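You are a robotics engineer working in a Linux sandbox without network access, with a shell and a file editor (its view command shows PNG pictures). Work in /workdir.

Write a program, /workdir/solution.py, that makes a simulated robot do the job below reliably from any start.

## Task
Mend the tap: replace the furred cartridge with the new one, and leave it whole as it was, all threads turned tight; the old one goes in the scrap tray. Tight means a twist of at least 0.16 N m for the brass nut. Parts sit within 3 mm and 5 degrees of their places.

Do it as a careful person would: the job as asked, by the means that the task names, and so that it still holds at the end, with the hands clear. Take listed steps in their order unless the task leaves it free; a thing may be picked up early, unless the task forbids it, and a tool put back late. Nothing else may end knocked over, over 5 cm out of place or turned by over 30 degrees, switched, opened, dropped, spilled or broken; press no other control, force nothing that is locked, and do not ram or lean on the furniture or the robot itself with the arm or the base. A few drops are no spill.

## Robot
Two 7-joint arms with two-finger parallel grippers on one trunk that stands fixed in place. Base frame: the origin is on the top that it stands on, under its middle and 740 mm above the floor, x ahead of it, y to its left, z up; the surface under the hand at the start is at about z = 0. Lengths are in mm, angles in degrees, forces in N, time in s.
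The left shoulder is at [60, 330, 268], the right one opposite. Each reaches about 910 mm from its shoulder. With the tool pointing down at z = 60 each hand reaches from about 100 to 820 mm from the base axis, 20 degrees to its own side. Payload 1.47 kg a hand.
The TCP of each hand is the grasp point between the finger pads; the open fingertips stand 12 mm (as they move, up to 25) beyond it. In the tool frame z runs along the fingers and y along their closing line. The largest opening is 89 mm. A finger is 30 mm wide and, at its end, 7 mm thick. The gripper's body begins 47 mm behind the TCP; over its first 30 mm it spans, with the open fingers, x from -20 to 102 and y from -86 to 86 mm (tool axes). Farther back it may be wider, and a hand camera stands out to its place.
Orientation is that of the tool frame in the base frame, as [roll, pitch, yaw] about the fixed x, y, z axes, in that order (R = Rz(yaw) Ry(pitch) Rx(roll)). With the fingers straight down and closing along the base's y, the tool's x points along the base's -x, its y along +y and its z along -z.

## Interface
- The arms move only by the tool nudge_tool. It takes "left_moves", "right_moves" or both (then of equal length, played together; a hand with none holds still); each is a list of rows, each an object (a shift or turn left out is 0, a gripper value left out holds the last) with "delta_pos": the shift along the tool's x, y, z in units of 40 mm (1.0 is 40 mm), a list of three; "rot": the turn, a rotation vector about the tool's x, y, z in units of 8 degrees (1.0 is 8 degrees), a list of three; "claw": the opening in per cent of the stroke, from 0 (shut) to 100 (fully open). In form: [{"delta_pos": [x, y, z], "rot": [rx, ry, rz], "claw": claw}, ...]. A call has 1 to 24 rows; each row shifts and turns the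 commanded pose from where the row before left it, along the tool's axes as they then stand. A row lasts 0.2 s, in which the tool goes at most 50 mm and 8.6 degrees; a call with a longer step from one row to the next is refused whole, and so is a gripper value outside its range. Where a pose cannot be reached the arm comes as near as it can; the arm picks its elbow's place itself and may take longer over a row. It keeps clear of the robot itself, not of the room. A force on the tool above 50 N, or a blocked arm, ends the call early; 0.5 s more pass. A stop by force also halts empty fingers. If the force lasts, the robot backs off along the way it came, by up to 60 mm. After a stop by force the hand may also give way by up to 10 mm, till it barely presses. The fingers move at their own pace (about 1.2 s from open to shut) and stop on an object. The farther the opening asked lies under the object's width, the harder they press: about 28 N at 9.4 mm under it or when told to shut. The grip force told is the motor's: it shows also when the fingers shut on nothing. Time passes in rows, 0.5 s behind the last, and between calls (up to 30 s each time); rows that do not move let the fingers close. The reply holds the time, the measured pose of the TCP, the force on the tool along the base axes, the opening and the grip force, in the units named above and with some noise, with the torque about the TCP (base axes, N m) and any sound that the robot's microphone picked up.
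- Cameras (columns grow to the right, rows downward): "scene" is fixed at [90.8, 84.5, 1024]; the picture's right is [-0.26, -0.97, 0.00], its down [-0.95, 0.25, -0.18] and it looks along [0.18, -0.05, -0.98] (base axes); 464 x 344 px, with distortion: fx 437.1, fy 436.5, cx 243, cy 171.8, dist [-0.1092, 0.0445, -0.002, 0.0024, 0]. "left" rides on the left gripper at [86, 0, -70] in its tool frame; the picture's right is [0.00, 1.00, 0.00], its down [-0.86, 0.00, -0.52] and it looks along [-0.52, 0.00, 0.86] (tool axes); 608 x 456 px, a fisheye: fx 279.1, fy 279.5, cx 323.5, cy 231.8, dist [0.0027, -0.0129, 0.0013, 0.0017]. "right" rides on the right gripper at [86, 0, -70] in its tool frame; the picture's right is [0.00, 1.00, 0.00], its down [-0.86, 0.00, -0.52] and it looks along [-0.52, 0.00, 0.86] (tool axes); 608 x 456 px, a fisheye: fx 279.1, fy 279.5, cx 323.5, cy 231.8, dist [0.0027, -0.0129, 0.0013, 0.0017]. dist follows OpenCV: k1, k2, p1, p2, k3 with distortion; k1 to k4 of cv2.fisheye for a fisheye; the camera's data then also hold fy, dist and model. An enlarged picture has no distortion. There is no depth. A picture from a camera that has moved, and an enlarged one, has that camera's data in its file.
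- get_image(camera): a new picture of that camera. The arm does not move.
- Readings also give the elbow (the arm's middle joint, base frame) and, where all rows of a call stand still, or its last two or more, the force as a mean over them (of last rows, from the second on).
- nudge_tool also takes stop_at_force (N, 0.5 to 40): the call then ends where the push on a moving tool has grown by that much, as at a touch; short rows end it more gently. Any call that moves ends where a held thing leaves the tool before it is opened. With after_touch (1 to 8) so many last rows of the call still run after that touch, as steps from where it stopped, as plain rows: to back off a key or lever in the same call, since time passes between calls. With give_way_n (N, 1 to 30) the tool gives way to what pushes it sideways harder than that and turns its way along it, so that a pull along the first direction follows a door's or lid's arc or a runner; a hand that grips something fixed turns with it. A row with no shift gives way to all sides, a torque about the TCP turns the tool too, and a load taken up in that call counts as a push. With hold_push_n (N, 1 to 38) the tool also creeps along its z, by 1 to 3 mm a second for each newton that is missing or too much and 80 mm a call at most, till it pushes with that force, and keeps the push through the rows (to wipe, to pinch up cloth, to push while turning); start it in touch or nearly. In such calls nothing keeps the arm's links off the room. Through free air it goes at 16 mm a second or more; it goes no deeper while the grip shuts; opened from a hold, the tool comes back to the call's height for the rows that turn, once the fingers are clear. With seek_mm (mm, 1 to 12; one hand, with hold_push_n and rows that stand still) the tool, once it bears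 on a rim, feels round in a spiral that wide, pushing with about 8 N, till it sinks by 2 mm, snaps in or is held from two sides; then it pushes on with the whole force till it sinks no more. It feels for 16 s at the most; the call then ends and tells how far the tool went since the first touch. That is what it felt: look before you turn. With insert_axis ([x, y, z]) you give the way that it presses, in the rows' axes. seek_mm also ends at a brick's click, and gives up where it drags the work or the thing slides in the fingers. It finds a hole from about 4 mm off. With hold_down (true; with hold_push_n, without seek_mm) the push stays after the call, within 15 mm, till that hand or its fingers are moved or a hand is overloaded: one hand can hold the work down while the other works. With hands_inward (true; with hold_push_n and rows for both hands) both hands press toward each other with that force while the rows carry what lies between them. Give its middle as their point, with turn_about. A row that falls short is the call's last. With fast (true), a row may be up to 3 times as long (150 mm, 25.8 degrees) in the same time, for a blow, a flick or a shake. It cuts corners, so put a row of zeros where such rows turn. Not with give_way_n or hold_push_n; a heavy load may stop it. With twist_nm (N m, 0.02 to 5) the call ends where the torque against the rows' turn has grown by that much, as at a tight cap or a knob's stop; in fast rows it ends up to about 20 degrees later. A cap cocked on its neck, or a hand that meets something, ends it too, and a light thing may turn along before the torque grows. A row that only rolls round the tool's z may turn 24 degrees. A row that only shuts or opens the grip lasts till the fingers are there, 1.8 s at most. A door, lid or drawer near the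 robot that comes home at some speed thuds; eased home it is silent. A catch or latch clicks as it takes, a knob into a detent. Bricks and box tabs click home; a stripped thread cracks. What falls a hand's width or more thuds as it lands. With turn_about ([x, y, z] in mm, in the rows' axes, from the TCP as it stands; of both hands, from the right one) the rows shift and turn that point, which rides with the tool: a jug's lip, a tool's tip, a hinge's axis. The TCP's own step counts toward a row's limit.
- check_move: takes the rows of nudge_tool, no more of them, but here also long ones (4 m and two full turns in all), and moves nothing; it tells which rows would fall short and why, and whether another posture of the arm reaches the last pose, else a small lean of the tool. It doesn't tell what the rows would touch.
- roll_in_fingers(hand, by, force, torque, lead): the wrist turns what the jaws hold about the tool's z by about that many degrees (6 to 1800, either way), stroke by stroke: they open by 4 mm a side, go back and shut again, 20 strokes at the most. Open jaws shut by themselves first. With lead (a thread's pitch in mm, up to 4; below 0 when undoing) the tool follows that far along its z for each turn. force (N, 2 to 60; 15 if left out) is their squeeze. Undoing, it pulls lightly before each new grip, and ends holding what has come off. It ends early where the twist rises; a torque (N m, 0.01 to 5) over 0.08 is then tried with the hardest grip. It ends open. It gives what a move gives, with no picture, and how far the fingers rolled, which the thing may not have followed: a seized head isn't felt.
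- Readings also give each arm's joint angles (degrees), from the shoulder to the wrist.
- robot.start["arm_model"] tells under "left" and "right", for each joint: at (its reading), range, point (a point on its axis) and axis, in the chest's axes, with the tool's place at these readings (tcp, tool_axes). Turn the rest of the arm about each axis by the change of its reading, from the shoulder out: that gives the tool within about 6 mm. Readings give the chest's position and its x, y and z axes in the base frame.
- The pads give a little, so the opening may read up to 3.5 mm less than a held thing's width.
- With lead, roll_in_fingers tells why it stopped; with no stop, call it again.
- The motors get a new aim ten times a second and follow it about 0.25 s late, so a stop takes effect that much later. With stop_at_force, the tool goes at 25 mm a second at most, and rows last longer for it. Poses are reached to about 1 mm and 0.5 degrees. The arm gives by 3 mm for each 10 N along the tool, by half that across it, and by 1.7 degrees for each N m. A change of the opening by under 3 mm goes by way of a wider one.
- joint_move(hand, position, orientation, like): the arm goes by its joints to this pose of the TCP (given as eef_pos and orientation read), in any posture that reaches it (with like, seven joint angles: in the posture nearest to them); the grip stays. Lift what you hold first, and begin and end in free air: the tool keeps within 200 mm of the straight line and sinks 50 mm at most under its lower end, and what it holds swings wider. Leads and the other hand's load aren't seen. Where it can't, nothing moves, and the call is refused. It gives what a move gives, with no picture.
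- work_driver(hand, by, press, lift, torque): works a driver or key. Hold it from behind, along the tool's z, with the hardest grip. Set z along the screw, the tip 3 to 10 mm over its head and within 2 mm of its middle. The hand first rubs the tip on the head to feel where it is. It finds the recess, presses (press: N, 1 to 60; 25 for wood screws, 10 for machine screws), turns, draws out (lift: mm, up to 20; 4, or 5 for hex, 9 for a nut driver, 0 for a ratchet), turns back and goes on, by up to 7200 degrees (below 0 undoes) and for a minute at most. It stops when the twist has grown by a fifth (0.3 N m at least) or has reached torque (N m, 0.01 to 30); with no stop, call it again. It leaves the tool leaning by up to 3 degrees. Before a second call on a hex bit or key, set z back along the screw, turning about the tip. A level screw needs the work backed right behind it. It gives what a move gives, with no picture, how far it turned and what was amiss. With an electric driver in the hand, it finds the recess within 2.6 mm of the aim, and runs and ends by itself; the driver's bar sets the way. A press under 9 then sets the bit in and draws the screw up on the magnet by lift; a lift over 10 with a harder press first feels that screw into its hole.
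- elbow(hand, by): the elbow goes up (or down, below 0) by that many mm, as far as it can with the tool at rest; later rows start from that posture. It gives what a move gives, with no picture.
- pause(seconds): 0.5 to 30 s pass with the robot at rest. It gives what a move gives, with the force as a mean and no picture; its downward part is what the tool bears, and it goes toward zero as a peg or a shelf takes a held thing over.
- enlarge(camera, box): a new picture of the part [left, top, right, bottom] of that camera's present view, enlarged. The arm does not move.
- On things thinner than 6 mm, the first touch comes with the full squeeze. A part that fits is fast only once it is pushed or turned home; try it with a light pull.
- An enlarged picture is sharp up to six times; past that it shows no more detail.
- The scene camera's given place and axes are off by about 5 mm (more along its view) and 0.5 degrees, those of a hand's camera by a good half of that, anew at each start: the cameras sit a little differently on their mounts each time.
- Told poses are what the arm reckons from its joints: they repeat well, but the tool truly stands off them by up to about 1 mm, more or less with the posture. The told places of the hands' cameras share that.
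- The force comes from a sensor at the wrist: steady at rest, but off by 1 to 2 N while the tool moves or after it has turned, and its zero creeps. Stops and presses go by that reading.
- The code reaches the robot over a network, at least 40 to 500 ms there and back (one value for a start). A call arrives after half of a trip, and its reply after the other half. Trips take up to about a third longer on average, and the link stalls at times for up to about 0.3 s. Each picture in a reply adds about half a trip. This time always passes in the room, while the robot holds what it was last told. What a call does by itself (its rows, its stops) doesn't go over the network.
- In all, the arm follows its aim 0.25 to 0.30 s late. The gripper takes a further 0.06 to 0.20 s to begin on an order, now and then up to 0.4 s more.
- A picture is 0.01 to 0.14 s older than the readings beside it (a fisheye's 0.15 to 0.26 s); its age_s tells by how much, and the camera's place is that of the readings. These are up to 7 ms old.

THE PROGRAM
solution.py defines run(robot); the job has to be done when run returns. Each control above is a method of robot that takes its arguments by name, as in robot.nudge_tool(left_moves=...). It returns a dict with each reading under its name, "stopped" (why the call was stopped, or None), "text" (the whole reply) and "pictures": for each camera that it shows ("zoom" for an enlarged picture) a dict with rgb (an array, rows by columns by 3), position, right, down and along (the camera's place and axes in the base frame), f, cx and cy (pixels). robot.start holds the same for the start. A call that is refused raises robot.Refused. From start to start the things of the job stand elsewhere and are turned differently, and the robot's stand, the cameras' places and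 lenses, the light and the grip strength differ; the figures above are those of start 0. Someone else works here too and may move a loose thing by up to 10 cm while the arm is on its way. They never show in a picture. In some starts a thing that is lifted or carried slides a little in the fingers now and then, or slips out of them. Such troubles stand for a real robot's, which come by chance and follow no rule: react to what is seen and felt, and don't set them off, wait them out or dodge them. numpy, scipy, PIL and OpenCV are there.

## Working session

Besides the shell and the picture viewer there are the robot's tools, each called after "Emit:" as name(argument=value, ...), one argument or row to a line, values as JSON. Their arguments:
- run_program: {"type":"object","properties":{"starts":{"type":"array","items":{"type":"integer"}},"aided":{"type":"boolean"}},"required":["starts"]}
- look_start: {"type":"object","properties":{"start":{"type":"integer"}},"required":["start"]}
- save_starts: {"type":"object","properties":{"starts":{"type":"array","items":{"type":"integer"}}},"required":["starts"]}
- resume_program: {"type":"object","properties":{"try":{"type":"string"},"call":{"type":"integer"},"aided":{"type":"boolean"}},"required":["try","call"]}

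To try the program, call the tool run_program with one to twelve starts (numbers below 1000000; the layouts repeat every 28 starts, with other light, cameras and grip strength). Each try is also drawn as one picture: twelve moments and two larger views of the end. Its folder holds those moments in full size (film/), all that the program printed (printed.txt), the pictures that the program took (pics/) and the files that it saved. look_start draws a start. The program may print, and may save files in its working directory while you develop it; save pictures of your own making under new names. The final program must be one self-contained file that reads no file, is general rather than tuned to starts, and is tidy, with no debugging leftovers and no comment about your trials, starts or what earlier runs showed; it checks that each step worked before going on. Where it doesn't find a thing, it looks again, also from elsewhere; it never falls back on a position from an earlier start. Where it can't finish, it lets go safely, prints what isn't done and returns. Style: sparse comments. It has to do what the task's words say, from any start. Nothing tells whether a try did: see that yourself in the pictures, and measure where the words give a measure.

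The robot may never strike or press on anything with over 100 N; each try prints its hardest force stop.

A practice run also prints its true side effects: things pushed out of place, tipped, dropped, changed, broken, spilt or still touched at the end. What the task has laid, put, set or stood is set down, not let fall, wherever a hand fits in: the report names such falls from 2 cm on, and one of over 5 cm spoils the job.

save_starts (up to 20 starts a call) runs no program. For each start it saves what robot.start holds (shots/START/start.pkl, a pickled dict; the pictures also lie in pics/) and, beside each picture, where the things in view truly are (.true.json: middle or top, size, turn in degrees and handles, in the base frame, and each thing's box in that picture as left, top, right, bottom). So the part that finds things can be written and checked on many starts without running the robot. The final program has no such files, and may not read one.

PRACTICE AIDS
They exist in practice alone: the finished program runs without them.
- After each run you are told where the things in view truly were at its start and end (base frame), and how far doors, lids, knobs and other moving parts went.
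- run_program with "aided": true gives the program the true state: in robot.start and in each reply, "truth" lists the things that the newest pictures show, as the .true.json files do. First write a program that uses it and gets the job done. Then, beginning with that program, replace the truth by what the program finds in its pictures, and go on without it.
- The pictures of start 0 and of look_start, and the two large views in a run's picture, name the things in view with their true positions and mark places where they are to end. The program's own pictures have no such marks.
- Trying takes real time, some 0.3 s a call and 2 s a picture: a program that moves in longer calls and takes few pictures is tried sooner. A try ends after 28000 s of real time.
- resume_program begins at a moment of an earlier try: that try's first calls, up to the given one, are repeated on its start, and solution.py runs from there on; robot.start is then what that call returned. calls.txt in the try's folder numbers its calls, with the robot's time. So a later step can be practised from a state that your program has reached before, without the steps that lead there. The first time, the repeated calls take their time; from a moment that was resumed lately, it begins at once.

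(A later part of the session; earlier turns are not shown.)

```bash
cd /workdir && sed -n 1,520p solution.py
```

```text
"""Replace the cartridge of a mixer tap, with the right hand and its camera."""
from contextlib import suppress
from dataclasses import dataclass, replace
from functools import cached_property, partial
from itertools import product

import cv2
import numpy as np
from scipy import ndimage
from scipy.optimize import least_squares
from scipy.spatial.distance import cdist
from scipy.spatial.transform import Rotation

X, Y, UP = np.eye(3)
FLAT = X + Y


def turn(vector):
    return Rotation.from_rotvec(np.array(vector, float), degrees=True).as_matrix()


def turn_of(rot):
    return Rotation.from_matrix(rot).as_rotvec(degrees=True)


def unit(v):
    return v / (np.linalg.norm(v, axis=-1, keepdims=True) + 1e-12)


def wrap(angle):
    return (angle + 180) % 360 - 180


def heading(v):
    return float(np.degrees(np.arctan2(v[1], v[0])))


def toward(yaw):
    return np.array([np.cos(np.radians(yaw)), np.sin(np.radians(yaw)), 0])


def down(yaw):
    """Fingers straight down, with the hand camera on the side that yaw names."""
    return turn(UP * yaw) @ np.diag([1., -1, -1])


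@dataclass(frozen=True, eq=False)
class Pose:
    pos: np.ndarray
    rot: np.ndarray

    def __call__(self, points):
        return np.asarray(points, float) @ self.rot.T + self.pos

    def __matmul__(self, other):
        return Pose(self(other.pos), self.rot @ other.rot)

    def inverse(self):
        return Pose(-self.pos @ self.rot, self.rot.T)

    def shifted(self, by):
        return Pose(self.pos + by, self.rot)

    def at(self, height):
        return Pose(self.pos * FLAT + UP * height, self.rot)

    def near(self, other, mm, degrees):
        return np.linalg.norm(self.pos - other.pos) < mm and np.linalg.norm(turn_of(self.rot.T @ other.rot)) < degrees

    @property
    def yaw(self):
        return heading(self.rot[:, 0])

    @property
    def lean(self):
        return float(np.degrees(np.arccos(np.clip(self.rot[2, 2], -1, 1))))

    def turned(self, by, point):
        """Turned by that rotation vector about a point of its own."""
        rot = turn(by) @ self.rot
        return Pose(self(point) - rot @ point, rot)


def upright(pos, yaw=0.):
    return Pose(np.array(pos, float), turn(UP * yaw))


def pitched(angle):
    """A turn of the tool about the closing line of its pads."""
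    return Pose(12 * UP, turn(angle * Y)) @ upright(-12 * UP)


@dataclass(frozen=True, eq=False)
class Shape:
    """A turned body: its outer profile, sharp rims and bore as (radius, height), in mm."""
    profile: tuple
    rims: tuple
    bore: tuple = ((-1, 0),)
    lines: tuple = ()
    bar: tuple = ((0, 0, 0), (0, 0, 0))

    @property
    def radius(self):
        return max(r for r, _ in self.profile)

    @property
    def height(self):
        return self.profile[-1][1]

    def hides(self, points):
        r, z = np.hypot(points[..., 0], points[..., 1]), points[..., 2]
        inner, outer = (np.interp(z, *np.array(wall).T[::-1]) for wall in (self.bore, self.profile))
        solid = (r > inner + .15) & (r < outer - .15) & (z > .1) & (z < self.height - .1)
        return solid | ((points > self.bar[0]) & (points < self.bar[1])).all(-1)

    def edges(self, eye):
        points, tangents = [], []
        for r, z in self.rims:
            a = np.linspace(0, 2 * np.pi, int(24 + 1.5 * r), endpoint=False)
            points.append(np.c_[r * np.cos(a), r * np.sin(a), np.full_like(a, z)])
            tangents.append(np.c_[-np.sin(a), np.cos(a), 0 * a])
        lines = list(self.lines)
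        for (r, z0), (r1, z1) in zip(self.profile, self.profile[1:]):
            if r == r1 and z1 - z0 > 6 and np.hypot(*eye[:2]) > 1.2 * r:
                for sign in (-1, 1):
                    side = r * toward(heading(eye) + sign * np.degrees(np.arccos(r / np.hypot(*eye[:2]))))
                    lines.append((side + UP * (z0 + 1), side + UP * (z1 - 1)))
        for a, b in np.array(lines, float).reshape(-1, 2, 3):
            n = int(np.linalg.norm(b - a) / 3.5) + 2
            points.append(np.linspace(a, b, n))
            tangents.append(np.tile(unit(b - a), (n, 1)))
        return np.vstack(points), np.vstack(tangents)


def visible_edges(stack, eye):
    """Edge points and tangents of (shape, height) pairs on one axis, seen from eye."""
    found = [(shape.edges(eye - UP * z), z) for shape, z in stack]
    points = np.vstack([p + UP * z for (p, _), z in found])
    tangents = np.vstack([t for (_, t), _ in found])
    rays = points[:, None] + unit(eye - points)[:, None] * np.geomspace(.6, 110, 28)[:, None]
    hidden = np.any([shape.hides(rays - UP * z).any(1) for shape, z in stack], 0)
    return points[~hidden], tangents[~hidden]


@dataclass(frozen=True, eq=False)
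class Fit:
    pose: Pose
    match: float


def best(fits):
    return max(fits, key=lambda fit: fit.match)


class Sight:
    """The fitting of shapes to the edges in one picture, or in several at once."""

    def __init__(self, views):
        self.views = views

    @property
    def slack(self):
        return min(len(self.views), 2)

    def scan(self, stack, pose, reach, step):
        """Best of the shifts on a grid; reach gives three half-widths as vectors."""
        steps = [np.linspace(-1, 1, 2 * int(np.ceil(np.linalg.norm(r) / step)) + 1) for r in reach]
        shifts = np.stack(np.meshgrid(*steps), -1).reshape(-1, 3) @ np.array(reach)
        scores = np.mean([view.shift_scores(stack, pose, shifts, step) for view in self.views], 0)
        return Fit(pose.shifted(shifts[scores.argmax()]), float(scores.max()))

    def score(self, stack, pose):
        return Fit(pose, float(np.mean([view.match(stack, pose, self.slack) for view in self.views])))

    def refine(self, stack, pose, play, frame=np.eye(3), reach=1.5):
        """Least-squares fit; play gives the likely shifts (mm) and turns (degrees) in frame."""
        play, total = np.array(play, float), np.zeros(6)
        pivot = UP * (stack[-1][1] + stack[-1][0].height / 2)
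        scale = self.views[0].pixels_per_mm(pose(pivot))

        def moved(pose, by):
            rot = turn(frame @ by[3:]) @ pose.rot
            return Pose(pose(pivot) + frame @ by[:3] - rot @ pivot, rot)

        for window in self.slack * np.geomspace(max(reach * scale, 2.5), 2, 6):
            nudged = [moved(pose, .01 * e) for e in np.eye(6)]
            gaps, worth, slopes = map(np.concatenate, zip(*(view.misfit(stack, pose, nudged, window) for view in self.views)))
            slopes, step = slopes * 100 * play, np.zeros(6)
            for _ in range(5):
                weights = worth / (1 + ((gaps - slopes @ step) / (.3 * window)) ** 2) ** 2 / (.5 * window) ** 2
                step = np.linalg.solve(slopes.T @ (slopes * weights[:, None]) + np.eye(6), slopes.T @ (gaps * weights) - total)
            total += step
            pose = moved(pose, step * play)
        return self.score(stack, pose)

    def fit(self, stack, pose, play, frame=np.eye(3)):
        """Scan twice the play round pose, then refine."""
        reach = 2 * np.array(play[:3], float)
        step = max(reach.max() / 10, .7)
        while True:
            pose = self.scan(stack, pose, (frame * reach).T, step).pose
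            if step < 1:
                return self.refine(stack, pose, play, frame)
            reach, step = np.minimum(reach, 2.5 * step), max(step / 2, .7)

    def best_fit(self, stack, guesses, play):
        """Scan round every guess, in depth only with several pictures, and fit from the most promising."""
        reach, step = 2 * np.diag([*play[:2], play[2] * (len(self.views) > 1)]), self.slack * max(play[0] / 4, 1.5)
        scans = sorted((self.scan(stack, pose, reach, step) for pose in guesses), key=lambda fit: -fit.match)
        close = np.minimum(play, [3, 3, 4, 5, 5, 5])
        return best(self.fit(stack, scan.pose, close) for scan in scans[:3 * self.slack + len(scans) // 150])

    def jiggle(self, part, poses, shift=8):
        """Fit a part that may be tipped a little from the poses, any way."""
        tipped = [pose.turned(by, part.middle) for pose in poses for by in product((-12, -6, 0, 6, 12), repeat=3)]
        return self.best_fit(part.stack, tipped, (shift, shift, 5, 4, 4, 4))

    def measure(self, part, pose, play, frame=np.eye(3)):
        """Fit a part; one with a handle is also swung about its axis."""
        fit = self.fit(part.stack, pose, play, frame)
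        if part.shape.lines:
            yaws = np.r_[-12:12:.5, 12:348:3] if fit.match < .45 else np.r_[-6:6:.4]
            fit = best(self.score(part.stack, fit.pose @ upright(0 * X, yaw)) for yaw in yaws)
            fit = self.refine(part.stack, fit.pose, np.minimum(play, 2), frame, reach=1)
        return fit


class View(Sight):
    """One picture and its camera."""
    BINS = 12

    def __init__(self, picture, mount_error):
        self.data, self.rgb = picture, np.asarray(picture['rgb'])
        self.told = Pose(np.array(picture['position'], float),
                         np.array([picture['right'], picture['down'], picture['along']], float).T)
        self.remount(mount_error)
        self.focal = np.array([picture['f'], picture.get('fy') or picture['f']])
        self.centre = np.array([picture['cx'], picture['cy']])
        self.fisheye = picture.get('model') == 'fisheye'
        self.spread_maps = {}

    @property
    def views(self):
        return [self]

    def remount(self, error):
        self.camera = self.told @ Pose(np.array(error[:3]), turn(error[3:]))

    def lens_angle(self, t):
        k = self.data['dist']
        return t * (1 + t ** 2 * (k[0] + t ** 2 * (k[1] + t ** 2 * (k[2] + t ** 2 * k[3]))))

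    def project(self, points):
        p = (points - self.camera.pos) @ self.camera.rot
        if self.fisheye:
            r = np.hypot(p[..., 0], p[..., 1]) + 1e-9
            scale = self.lens_angle(np.arctan2(r, p[..., 2])) / r
        else:
            scale = 1 / np.maximum(p[..., 2], 1)
        return p[..., :2] * scale[..., None] * self.focal + self.centre

    @staticmethod
    def sample(image, pixels):
        return ndimage.map_coordinates(image, [pixels[..., 1], pixels[..., 0]], order=1)

    def inside(self, pixels, margin=3):
        return ((pixels > margin) & (pixels < np.array(self.rgb.shape[1::-1]) - margin - 1)).all(-1)

    def colours(self, points):
        """Log red/green, log blue/green, log green and log red at points; NaN outside the picture."""
        logs = np.log(cv2.GaussianBlur(self.rgb.astype(np.float32), (0, 0), .8) + 8)
        pixels = self.project(points)
        red, green, blue = (self.sample(logs[..., k], pixels) for k in range(3))
        return np.where(self.inside(pixels)[..., None], np.stack([red - green, blue - green, green, red], -1), np.nan)

    @cached_property
    def tensor(self):
        image = np.sqrt(self.rgb.astype(np.float32) / 255)
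        grey = image.mean(2, keepdims=True)
        image = cv2.GaussianBlur(grey + 1.7 * (image - grey), (0, 0), .7 if self.fisheye else 1.2)
        gx, gy = (cv2.Sobel(image, cv2.CV_32F, dx, 1 - dx, scale=1 / 8) for dx in (1, 0))
        return [(a * b).mean(2) for a, b in ((gx, gx), (gx, gy), (gy, gy))]

    @staticmethod
    def strength(xx, xy, yy, nx, ny):
        across = xx * nx * nx + 2 * xy * nx * ny + yy * ny * ny
        return np.sqrt(np.maximum(across - 5 * (xx + yy - across), 0))

    @cached_property
    def direction_maps(self):
        maps = []
        for a in np.arange(self.BINS) * np.pi / self.BINS:
            s = self.strength(*self.tensor, float(np.cos(a)), float(np.sin(a)))
            maps.append(np.rint(255 * s * s / (s * s + .012 ** 2)).astype(np.uint8))
        return maps

    def spread(self, reach):
        if reach not in self.spread_maps:
            kernel = cv2.getStructuringElement(cv2.MORPH_ELLIPSE, (2 * reach + 1,) * 2)
            self.spread_maps[reach] = np.pad([cv2.dilate(m, kernel) for m in self.direction_maps], ((0, 0), (1, 1), (1, 1)))
        return self.spread_maps[reach]

    def outline(self, stack, pose):
        points, tangents = visible_edges(stack, pose.inverse()(self.camera.pos))
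        pixels = self.project(pose(points))
        along = unit(self.project(pose(points + .1 * tangents)) - pixels)
        return points, pixels, np.c_[-along[:, 1], along[:, 0]]

    def pixels_per_mm(self, point):
        return np.linalg.norm(self.project(point + self.camera.rot[:, 0]) - self.project(point))

    @staticmethod
    def shares(pixels, scale):
        """Weights under which edges that crowd together in the picture count as one."""
        weights = 1 / np.exp(-cdist(pixels, pixels, 'sqeuclidean') / (2.5 * scale) ** 2).sum(1)
        return weights / weights.sum()

    def shift_scores(self, stack, pose, shifts, step):
        points, pixels, normals = self.outline(stack, pose)
        scale = self.pixels_per_mm(pose(points.mean(0)))
        keep = np.searchsorted(np.cumsum(self.shares(pixels, scale)), (np.arange(120) + .5) / 120)
        bins = np.rint(np.arctan2(normals[keep, 1], normals[keep, 0]) * self.BINS / np.pi).astype(int) % self.BINS
        points = pose(points[keep])
        maps = self.spread(int(np.clip(round(.45 * step * scale), 0, 10)))
        scores = []
        for chunk in np.array_split(shifts, len(shifts) // 1000 + 1):
            pixels = np.rint(self.project(points + chunk[:, None])).astype(int) + 1
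            u, v = np.clip(pixels[..., 0], 0, maps.shape[2] - 1), np.clip(pixels[..., 1], 0, maps.shape[1] - 1)
            scores.append(maps[bins, v, u].mean(1) / 255)
        return np.concatenate(scores)

    def nearest_edges(self, pixels, normals, reach):
        offsets = np.arange(-reach - 1, reach + 1.1, .5)
        probes = pixels[:, None] + normals[:, None] * offsets[:, None]
        s = self.strength(*(self.sample(t, probes) for t in self.tensor), normals[:, :1], normals[:, 1:])
        a, b, c = s[:, :-2], s[:, 1:-1], s[:, 2:]
        worth = (b >= a) * (b > c) * b * b / (b * b + .008 ** 2) * self.inside(pixels)[:, None]
        rows, best = np.arange(len(s)), (worth * np.exp(-(offsets[1:-1] / reach) ** 2)).argmax(1)
        a, b, c = a[rows, best], b[rows, best], c[rows, best]
        return offsets[best + 1] + .25 * (a - c) / np.minimum(a - 2 * b + c, -1e-9), worth[rows, best]

    def misfit(self, stack, pose, nudged, window):
        """Gaps from the outline to the nearest edges, their worth, and how the outline moves to each nudged pose."""
        points, pixels, normals = self.outline(stack, pose)
        moves = np.array([((self.project(other(points)) - pixels) * normals).sum(1) for other in nudged]).T
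        return *self.nearest_edges(pixels, normals, window), moves

    def match(self, stack, pose, slack):
        points, pixels, normals = self.outline(stack, pose)
        gaps, worth = self.nearest_edges(pixels, normals, 2 * slack)
        scale = self.pixels_per_mm(pose(points.mean(0)))
        return self.shares(pixels, scale) @ (worth * np.exp(-(gaps / slack / max(1., .2 * scale)) ** 2))


def overhang(opening):
    """How far the fingertips stand beyond the TCP."""
    return float(np.interp(opening, [0, 10, 24, 35, 44, 54, 70, 89], [24.6, 25.3, 25.3, 24.9, 23.8, 22.4, 18.8, 12.2]))


@dataclass(frozen=True, eq=False)
class Part:
    name: str
    shape: Shape
    seat: float  # height of its foot on the tap
    entry: float  # height of its foot where the fit becomes close
    hold: float  # fingertips above its foot
    tint: str

    @property
    def stack(self):
        return [(self.shape, 0)]

    @property
    def width(self):
        return 2 * self.shape.radius

    @property
    def opening(self):
        return self.width + 16

    @property
    def middle(self):
        return np.array([max(self.shape.bar[1][0] - self.shape.radius, 0), 0, self.shape.height]) / 2

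    @property
    def core(self):
        """The middle of its thick body."""
        return UP * min(self.middle[2], 22)

    @property
    def extent(self):
        return float(np.hypot(self.shape.radius + self.middle[0], self.middle[2]))

    @cached_property
    def corners(self):
        rings = [r * toward(a) + UP * z for r, z in self.shape.profile for a in range(0, 360, 45)]
        return np.array([*rings, *product(*zip(*self.shape.bar))])

    @property
    def squat(self):
        return self.shape.height < self.width

    @property
    def grip(self):
        """The tool's pose in the part's frame, when it is held from above."""
        return Pose(UP * (self.hold + overhang(self.width)), down(0))

    def span(self, pose, tool):
        """Its width along the closing line of the fingers."""
        return self.shape.height if abs(tool.rot[:, 1] @ pose.rot[:, 2]) > .7 else self.width

    def top(self, pose):
        return pose(self.corners)[:, 2].max()

    def flipped(self, pose):
        return pose @ Pose(UP * self.shape.height, turn(180 * X))

    def quarters(self, pose):
        """0 when upright, odd on its side, 2 upside down."""
        return round(pose.lean / 90)

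    def attitude(self, quarters, slope=0):
        return turn((90 * quarters + slope) * Y)

    def rest(self, quarters, slope=0):
        """Its pose on a level surface, with its middle over the origin."""
        pose = Pose(0 * X, self.attitude(quarters, slope))
        return pose.shifted(-pose(self.middle) * FLAT - UP * pose(self.corners)[:, 2].min())

    def rests(self, sloping):
        """The poses in which it may come to lie, on the level or else propped on something."""
        if sloping:
            ways = product([self.rest(0, slope) for slope in (22, 45, 68, 112, *(135, 158) * self.squat)], range(0, 360, 12))
        else:
            ways = [(self.rest(0), 0), (self.rest(2 * self.squat), 0), *product([self.rest(1)], range(0, 360, 8))]
        return [upright(0 * X, yaw) @ rest for rest, yaw in ways]

    def lookalikes(self, pose):
        """The turns in which it may lie, if one picture shows it in that pose."""
        return [rest.rot for rest in self.rests(False) + self.rests(True)]

    def levelled(self, pose, yaw):
        """The level pose nearest to pose; yaw serves where the part shows no direction."""
        quarters = self.quarters(pose)
        rot = turn(UP * (heading(pose.rot[:, 2]) if quarters == 1 else yaw)) @ self.attitude(quarters)
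        return Pose(pose(self.core) - rot @ self.core, rot)

    def slant(self, pose):
        """The rotation vector from the level pose to pose."""
        axis = np.cross(self.levelled(pose, 0).rot[:, 2], pose.rot[:, 2])
        return unit(axis) * np.degrees(np.arcsin(np.linalg.norm(axis)))

    def slopes(self, pose):
        return np.linalg.norm(self.slant(pose)) > 7

    def tilt(self, pose):
        """The motion from the level pose to pose, unless that is slight."""
        return upright(0 * X).turned(self.slant(pose) * self.slopes(pose), pose(self.core))

    def grips(self, pose, yaws):
        """Tool poses that grip it in the level pose, each with how awkward it is."""
        if self.quarters(pose) != 1:
            foot = pose(self.middle) - UP * self.middle[2]
            return [(upright(foot, yaw) @ self.grip, abs(wrap(yaw - yaws[0])) / 20) for yaw in yaws]
        along, radius = heading(pose.rot[:, 2]), self.shape.radius
        across = pose(self.core) + UP * (overhang(self.width) - min(radius - 2.5, 14))
        by_ends = pose(self.middle) + UP * (overhang(self.shape.height) + radius - 20)
        grips = [(Pose(across, down(along + yaw)), yaw / 20) for yaw in (0, 180)]
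        return grips + [(Pose(by_ends, down(along + yaw)), 35) for yaw in (90, -90) if self.squat]


class Lever(Part):
    """A hub with a handle along x; it lies on its side, or upside down, when rolled about that."""

    def by_handle(self, pose, tool):
        return pose.inverse()(tool(15 * UP))[0] > 30

    def span(self, pose, tool):
        return 18 if self.by_handle(pose, tool) else super().span(pose, tool)

    def quarters(self, pose):
        return round(np.degrees(np.arctan2(pose.rot[2, 1], pose.rot[2, 2])) / 90) % 4

    def attitude(self, quarters, slope=0):
        return turn(slope * Y) @ turn(90 * quarters * X)

    def rests(self, sloping):
        ways = [*product(range(4), (-45, -30, -15, 10, 27)), *product((.4, 1.6, 2.4, 3.6), [0])] if sloping else ((0, 0), (2, 0))
        return [upright(0 * X, yaw) @ rest for rest in [self.rest(*way) for way in ways] for yaw in range(0, 360, 8)]

    def lookalikes(self, pose):
        ways = product((-6, 0, 6), np.arange(0, 4, .25), range(-50, 35, 10))
        return [turn(UP * (pose.yaw + yaw)) @ self.attitude(quarters, slope) for yaw, quarters, slope in ways]

    def levelled(self, pose, yaw):
        rot = turn(UP * pose.yaw) @ self.attitude(self.quarters(pose))
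        return Pose(pose(self.core) - rot @ self.core, rot)

    def slant(self, pose):
        return turn_of(pose.rot @ self.levelled(pose, 0).rot.T)

    def grips(self, pose, yaws):
        quarters, hub = self.quarters(pose), pose(self.core)
        if quarters % 2:
            return [(Pose(hub + UP * (overhang(20) + z), down(pose.yaw + 180)), cost) for z, cost in ((-10, 0), (12, 30))]
        holds = [(hub + UP * (self.grip.pos[2] - 10), 0)]
        holds += [(pose(self.core + x * X) + UP * (overhang(18) - 7), x) for x in (50, 60, 72)]
        return [(Pose(tcp, down(pose.yaw + 90 * quarters + yaw)), cost + yaw / 5) for tcp, cost in holds for yaw in (0, 180)]


CARTRIDGE = Shape(((16.3, 0), (17.5, 1.2), (17.5, 38.7), (16.4, 40), (12, 40.01), (12, 52.4), (10.5, 54), (5, 54.01),
                   (5, 82.8), (3.8, 84)),
                  ((17.5, 1.2), (17.5, 9.8), (17.5, 38.7), (12, 40), (12, 52.4), (5, 54), (5, 82.8), (3.8, 84)))
HANDLE = (*(((24, side * y, z), (88, side * y, z)) for y, z in ((7.8, 16.8), (9, 15.6), (9, 12.2), (7.8, 11)) for side in (-1, 1)),
          *(((90, -7, z), (90, 7, z)) for z in (12.2, 15.6)))
OLD = Part('furred cartridge', CARTRIDGE, 117, 135, 23, 'brown')
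NEW = replace(OLD, name='new cartridge', tint='blue')
NUT = Part('nut', Shape(((23.75, 0), (23.75, 32), (22.75, 33)),
                        ((21.1, 1), (22, 0), (23.75, 0), (23.75, 32), (22.75, 33), (12.6, 33)),
                        ((22, 0), (21.1, 1), (21.1, 25), (12.6, 29.5))), 127.4, 141, 13, 'yellow')
```

```bash
cd /workdir && sed -n 520,830p solution.py
```

```text
                        ((22, 0), (21.1, 1), (21.1, 25), (12.6, 29.5))), 127.4, 141, 13, 'yellow')
SHROUD = Part('shroud', Shape(((27, 0), (27, 39), (25, 43), (20, 46)),
                              ((24.3, 1), (25.5, 0), (27, 0), (27, 39), (25, 43), (20, 46), (12.8, 46)),
                              ((25.5, 0), (24.3, 1), (24.3, 36), (12.8, 42))), 123, 160, 20, 'chrome')
LEVER = Lever('lever', Shape(((22, 0), (22, 17), (19, 20)), ((7, 0), (22, 0), (22, 17), (19, 20), (5.4, 20)),
                             ((7, 0), (5.4, 2)), HANDLE, ((21, -8.7, 11.3), (89.7, 8.7, 16.5))), 170.8, 201, 2, 'chrome')
CAP = Part('cap', Shape(((12, 0), (12, 12), (10, 14)), ((5.2, 1.4), (6.6, 0), (12, 0), (12, 12), (10, 14)),
                        ((6.6, 0), (5.2, 1.4), (5.2, 11), (-1, 11.1))), 191, 201, 2.5, 'red')
NECK = (Shape(((27, 0), (27, 63), (20.2, 63.01), (20.2, 75)), ((27, 63), (17.9, 73.8), (19.1, 75), (20.2, 75)),
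              ((17.9, 0),)), 60)
STEM = (Shape(((5, 0), (5, 8.8), (3.8, 10)), ((5, 8.8), (3.8, 10))), 191)
HEAD = [(replace(part.shape, lines=()), part.seat) for part in (SHROUD, LEVER, CAP)]
PLATE_TOP, BOARD_TOP, TRAY_FLOOR = 45.5, 8., 4.
PLATE = (Shape(((27, 0), (27.1, 120)), (), lines=tuple(
    line for s in (-1, 1) for line in (((-67, 70 * s, 0), (67, 70 * s, 0)), ((75 * s, -62, 0), (75 * s, 62, 0))))), PLATE_TOP)


def stack_of(parts):
    return [(part.shape, part.seat) for part in parts]


class Failed(Exception):
    """A step cannot be finished."""


class Retry(Exception):
    """The part is not where it should be; it has to be found and taken again."""


class Hand:
    """Moves in base coordinates, tracking the commanded pose to which the rows are relative."""

    def __init__(self, robot, side):
        self.robot, self.side = robot, side
        self.loaded = self.snapped = False
        self.mount_error = np.zeros(6)
        self.read(robot.start)
        self.aim, self.trust = self.pose, 1
        self.lens = View(robot.start['pictures'][side], self.mount_error)
        self.mount = self.pose.inverse() @ self.lens.told

    def read(self, reply):
        def value(key):
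            return np.array(reply[f'{self.side}_{key}'], float)

        self.pose = Pose(value('eef_pos'), Rotation.from_euler('xyz', value('orientation'), degrees=True).as_matrix())
        self.force, self.moment = value('contact_force'), value('moment')
        self.width, self.joints = float(value('width')), value('joint angles')
        self.wrist = self.joints[6]
        self.snapped |= 'snap' in reply['text']

    def play(self, rows, **options):
        """Returns whether the rows were stopped early."""
        for i in range(0, len(rows), 24):
            reply = self.robot.nudge_tool(**{f'{self.side}_moves': rows[i:i + 24]}, **options)
            self.read(reply)
            stopped = bool(reply['stopped']) or 'out of reach' in reply['text']
            if stopped:
                self.aim, self.trust = self.pose, 0
                break
        if self.loaded and (self.width < 4 or 'left the' in str(reply['stopped'])):
            self.loaded = False
            raise Retry('it slipped out of the fingers')
        return stopped

    def spin(self, start, goal):
        """The turn from start to goal, the way round that suits the wrist's range."""
        spin = turn_of(start.rot.T @ goal.rot)
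        if abs(spin[2]) > 60 and abs(self.wrist + spin[2]) > 180:
            spin *= 1 - 360 / np.linalg.norm(spin)
        return spin

    def leg(self, goal, step, eased):
        """Rows for the straight way to goal, which becomes the commanded pose."""
        shift, spin = goal.pos - self.aim.pos, self.spin(self.aim, goal)
        count = max(np.linalg.norm(shift) / step, np.linalg.norm(spin) / 8, 1e-6)
        tail = [.4, .15, .04] if eased and count > .3 else []
        body = max(count - sum(tail), 0)
        parts = np.array([body / np.ceil(body) for _ in range(int(np.ceil(body)))] + tail)
        rows, rot = [], self.aim.rot
        for part in parts / parts.sum():
            rows.append({'delta_pos': (rot.T @ shift * part / 40).tolist(), 'rot': (spin * part / 8).tolist()})
            rot = rot @ turn(spin * part)
        self.aim = goal
        return rows

    def move(self, goal, via=(), step=40, opening=None, settle=0, free=True, **options):
        """Returns whether it was stopped; free says that the move ends touching nothing."""
        legs = [self.leg(pose, step, False) for pose in via] + [self.leg(goal, step, step > 6)]
        if opening is not None:
            legs[1 if via else 0][0]['claw'] = min(100, opening / .89)
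        stopped = self.play(sum(legs, []) + [{'delta_pos': [0, 0, 0]}] * settle, **options)
        if free and not stopped:
            self.trust = min(self.trust + 1, 4)
            self.aim = Pose(goal.pos + (self.pose.pos - goal.pos) / self.trust,
                            goal.rot @ turn(turn_of(goal.rot.T @ self.pose.rot) / self.trust))
        return stopped

    def swing(self, goal, posture):
        """Go by the joints, into the posture nearest to the given one."""
        angles = Rotation.from_matrix(goal.rot).as_euler('xyz', degrees=True)
        self.read(self.robot.joint_move(hand=self.side, position=goal.pos.tolist(), orientation=angles.tolist(),
                                        like=[float(angle) for angle in posture]))
        self.aim, self.trust = self.pose, 1

    def rise(self, height, **options):
        return self.move(self.aim.shifted(UP * height), **options)

    def roll(self, angle, rise=0., step=22, **options):
        """Turn about the tool's axis; above 0 is clockwise from above."""
        count = max(1, int(np.ceil(abs(angle) / step)))
        self.aim = self.aim @ Pose(-UP * rise, turn(UP * angle))
        return self.play([{'rot': [0, 0, angle / count / 8], 'delta_pos': [0, 0, -rise / count / 40]}] * count, **options)

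    def reaches(self, poses):
        rows = [{'delta_pos': (a.rot.T @ (b.pos - a.pos) / 40).tolist(), 'rot': (turn_of(a.rot.T @ b.rot) / 8).tolist()}
                for a, b in zip([self.aim, *poses], poses)]
        rows[0]['rot'] = (self.spin(self.aim, poses[0]) / 8).tolist()
        return 'fall short' not in self.robot.check_move(**{f'{self.side}_moves': rows})['text']

    def open(self, opening):
        self.loaded = False
        self.play([{'claw': min(100, opening / .89)}])

    def shut(self, width):
        self.play([{'claw': 0}])
        if not width - 4 < self.width < width + 2.5:
            raise Retry('the fingers did not close on it')
        self.loaded = True

    def picture(self):
        return View(self.robot.get_image(camera=self.side)['pictures'][self.side], self.mount_error)

    def zoom(self, point, radius):
        local = (self.pose @ self.mount).inverse()(point)
        size = np.array(self.lens.rgb.shape[1::-1])
        half = np.clip(self.lens.focal[0] * np.arctan(radius / np.linalg.norm(local)), 40, 190)
        middle = np.clip(self.lens.project(self.lens.told(local)), half, size - half)
        box = [int(v) for v in (*(middle - half), *(middle + half))]
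        return View(self.robot.enlarge(camera=self.side, box=box)['pictures']['zoom'], self.mount_error)


@dataclass(frozen=True, eq=False)
class Block:
    """An obstacle: a rounded rectangle that reaches up to top."""
    pose: Pose
    half: tuple
    radius: float
    top: float

    def distance(self, points):
        x, y = (np.abs(points @ axis - self.pose.pos @ axis) - half for axis, half in zip(self.pose.rot.T, self.half))
        return np.sqrt(np.maximum(x, 0) ** 2 + np.maximum(y, 0) ** 2) + np.minimum(np.maximum(x, y), 0) - self.radius


def fingers(opening):
    half = opening / 2
    tips = [(x, s * y, overhang(opening)) for x in range(-15, 16, 6) for y in (half, half + 5, half + 10) for s in (-1, 1)]
    return np.array(tips + [(x, s * y, z) for x in (-20, 20) for y, z in ((half + 40, -15), (86, -47)) for s in (-1, 1)])


def hull(opening):
    """Points on the outside of the hand and wrist, in the tool frame."""
    body = [(x, y, -47) for x in range(-25, 106, 26) for y in (-45, -22, 0, 22, 45)]
    wrist = [55 * toward(a) - UP * z for z in (120, 190, 260) for a in range(0, 360, 60)]
    return np.vstack([fingers(opening), body, wrist])


def pinch_alike(tool, other):
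    return np.linalg.norm(tool(15 * UP) - other(15 * UP)) < 16 and abs(tool.rot[:, 1] @ other.rot[:, 1]) > .9


class Bench:
    """A map of the table, seen from above: its colours and where it is bare."""
    CELL = 4.
    CORNER = np.array([0., -600, 0])
    SIZE = (190, 280)
    CLIPPED = np.log(250)

    def __init__(self, views):
        self.views = views
        i, j = np.indices(self.SIZE)
        self.cells = self.CORNER + self.CELL * np.stack([i, j, 0 * i], -1)
        colours = np.array([view.colours(self.cells) for view in views])
        warmth = colours[..., 0] - colours[..., 1]
        self.board, self.wood = (np.median(colours[np.abs(warmth - np.nanpercentile(warmth, share)) < .15, :2], 0)
                                 for share in (4, 70))
        self.wood[0] = np.median(colours[(np.abs(colours[..., 1] - self.wood[1]) < .08) & (colours[..., 3] < self.CLIPPED), 0])
        self.level = np.full(self.SIZE, np.nan)
        for view in views:
            level = self.bare(view)
            self.level = np.where(np.isfinite(level), level, self.level)

    def index(self, points):
        cell = np.rint((points - self.CORNER) / self.CELL).astype(int)
        return tuple(np.clip(cell[..., k], 0, self.SIZE[k] - 1) for k in range(2))

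    def tones(self, view, points):
        """Warmth (board 0, wood 1), yellowness (red below 0) and log brightness against the bench."""
        colours = view.colours(points)
        # Brightly lit wood overflows the red channel and would pass for yellow.
        glare = (colours[..., 3] > self.CLIPPED) & (np.abs(colours[..., 1] - self.wood[1] - .04) < .17)
        colours[glare, 0] = self.wood[0]
        span, chroma = self.wood - self.board, colours[..., :2] - self.board
        warmth = chroma @ span / (span @ span)
        plain = colours[..., 2][(np.abs(warmth - 1) < .25) | (np.abs(warmth) < .15)]
        return warmth, chroma @ unit(span[::-1] * [1, -1]), colours[..., 2] - (np.median(plain) if plain.size else 0)

    def bare(self, view):
        """Height of the bare table or board in each cell, NaN where the view shows something else."""
        warmth, yellow, _ = self.tones(view, self.cells + UP * BOARD_TOP / 2)
        plain = np.abs(yellow) < .12
        return np.select([plain & (np.abs(warmth - 1.02) < .34), plain & (np.abs(warmth) < .16)], [0, BOARD_TOP], np.nan)

    def tinted(self, view, tint, height):
        warmth, yellow, light = self.tones(view, self.cells + UP * height)
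        return {'red': yellow < -.25,
                'yellow': (yellow > .12) & (warmth > .8),
                'blue': np.clip(-5 * np.nan_to_num(warmth) - .4, 0, 1),
                'chrome': (np.abs(warmth - .42) < .2) & (light > -.5),
                'brown': (warmth > .65) & (light < -.4)}[tint]

    def distance(self, point):
        return np.linalg.norm((self.cells - point) * FLAT, axis=-1)

    def changed(self, view, height):
        """Where the view differs from the survey's picture from the same place; None without such a picture."""
        for before in self.views:
            if before.told.near(view.told, 6, 2):
                change = view.colours(self.cells + UP * height) - before.colours(self.cells + UP * height)
                change -= np.nanmedian(change, (0, 1))
                return ndimage.binary_opening((np.hypot(change[..., 0], change[..., 1]) > .15) | (np.abs(change[..., 2]) > .4))
        return None

    def foreign(self, view, height):
        """Where the view shows neither table nor board nor tray."""
        warmth, yellow, light = self.tones(view, self.cells + UP * height)
        return (np.abs(warmth - .45) < .25) | (yellow < -.15) | ((light < -.6) & (warmth > .2) & (yellow < .12))

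    def spots(self, marks, odds=1.):
        """Places where the marks are densest, the likeliest first."""
        density = ndimage.gaussian_filter(1. * marks, 12 / self.CELL)
        peaks = (density == ndimage.maximum_filter(density, 11)) & (density > .02)
        return self.cells[peaks][np.argsort(-(density * odds)[peaks])]

    def tray(self, view):
        """Pose of the yellow patch that has the tray's size, long side along x."""
        patches = ndimage.binary_fill_holes(ndimage.binary_closing(self.tinted(view, 'yellow', 30), iterations=2))
        labels, count = ndimage.label(ndimage.binary_opening(patches, iterations=2))
        for label in range(1, count + 1):
            (x, y), sides, angle = cv2.minAreaRect(self.cells[labels == label][:, :2].astype(np.float32))
            if np.abs(np.sort(sides) - [84, 128]).max() < 18:
                return upright([x, y, self.support([x, y, 0], 50)], angle if sides[0] > sides[1] else angle + 90)
        return None

    def support(self, point, radius):
        """Height of what a thing of that radius would stand on at point."""
        near = self.level[self.distance(point) < radius + 30]
        return BOARD_TOP if (near == BOARD_TOP).sum() > (near == 0).sum() else 0.

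    def flat_room(self):
        """Distance from each cell to the edge of the table, the board or a thing."""
        return self.CELL * sum(ndimage.distance_transform_edt(ndimage.median_filter(self.level == z, 3)) for z in (0, BOARD_TOP))

    def mark_unknown(self, blocks):
        """Whatever is neither bare nor one of the known blocks counts as tall."""
        known = np.isfinite(self.level) | np.any([block.distance(self.cells) < 30 for block in blocks], 0)
        self.unknown_room = self.CELL * ndimage.distance_transform_edt(~ndimage.binary_opening(~known, iterations=2))

    def room(self, points, blocks):
        """Least sideways gap between each set of points and anything that stands as high."""
        gaps = np.where(points[..., 2] < 280, self.unknown_room[self.index(points)] + .15 * points[..., 2] - 15, 99)
        for block in blocks:
            low = (points[..., 2] < block.top + 8)
            gaps[low] = np.minimum(gaps[low], block.distance(points[low]))
        return gaps.min(-1)


GOOD = .45  # share of a shape's edges that a picture has to show
SKIM, LOW, HIGH, TOP = 48., 112., 220., 285.  # heights that clear the tray, the loose parts, the tap, and all else
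YAWS = range(-90, 166, 15)
LOOKOUTS = ((330, 60), (330, -220), (260, -80), (400, -80), (330, 230), (400, -380))
PARKING = np.array([340., -200, 0])  # parts are set down in free places round here
SHOULDER = np.array([60., -330, 0])
STAND = (Block(upright(10 * X), (15, 0), 45, 400), *(Block(upright([60, y, 0]), (0, 0), 68, 400) for y in (-330, 330)))
ASIDE = Pose(np.array([260., 560, 400]), down(180))
HANDOVER = upright([370, -6, 344], 90)  # of the lever, its handle toward the left hand
HANDOVER_POSTURE = (3, -22, -14, 150, 80, 95)


def stretch(points):
    """Level distance from the right shoulder."""
    return np.linalg.norm((points - SHOULDER) * FLAT, axis=-1)


class Job:
    def __init__(self, robot):
        self.hand, self.spare = Hand(robot, 'right'), Hand(robot, 'left')
        self.on_tap = [OLD, NUT, SHROUD, LEVER, CAP]
        self.where = {}
        self.strays, self.tried = [], []
        self.sight_errors = [0.]
        self.bench = self.tap = self.tray = None
        self.part = self.held = self.doubtful = None
        self.tap_lost = False

    # Getting about

    def blocks(self, but=None):
        return [self.plate(), self.spout(), *STAND, *self.tray_walls(), *self.strays, *self.part_blocks(but)]
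```

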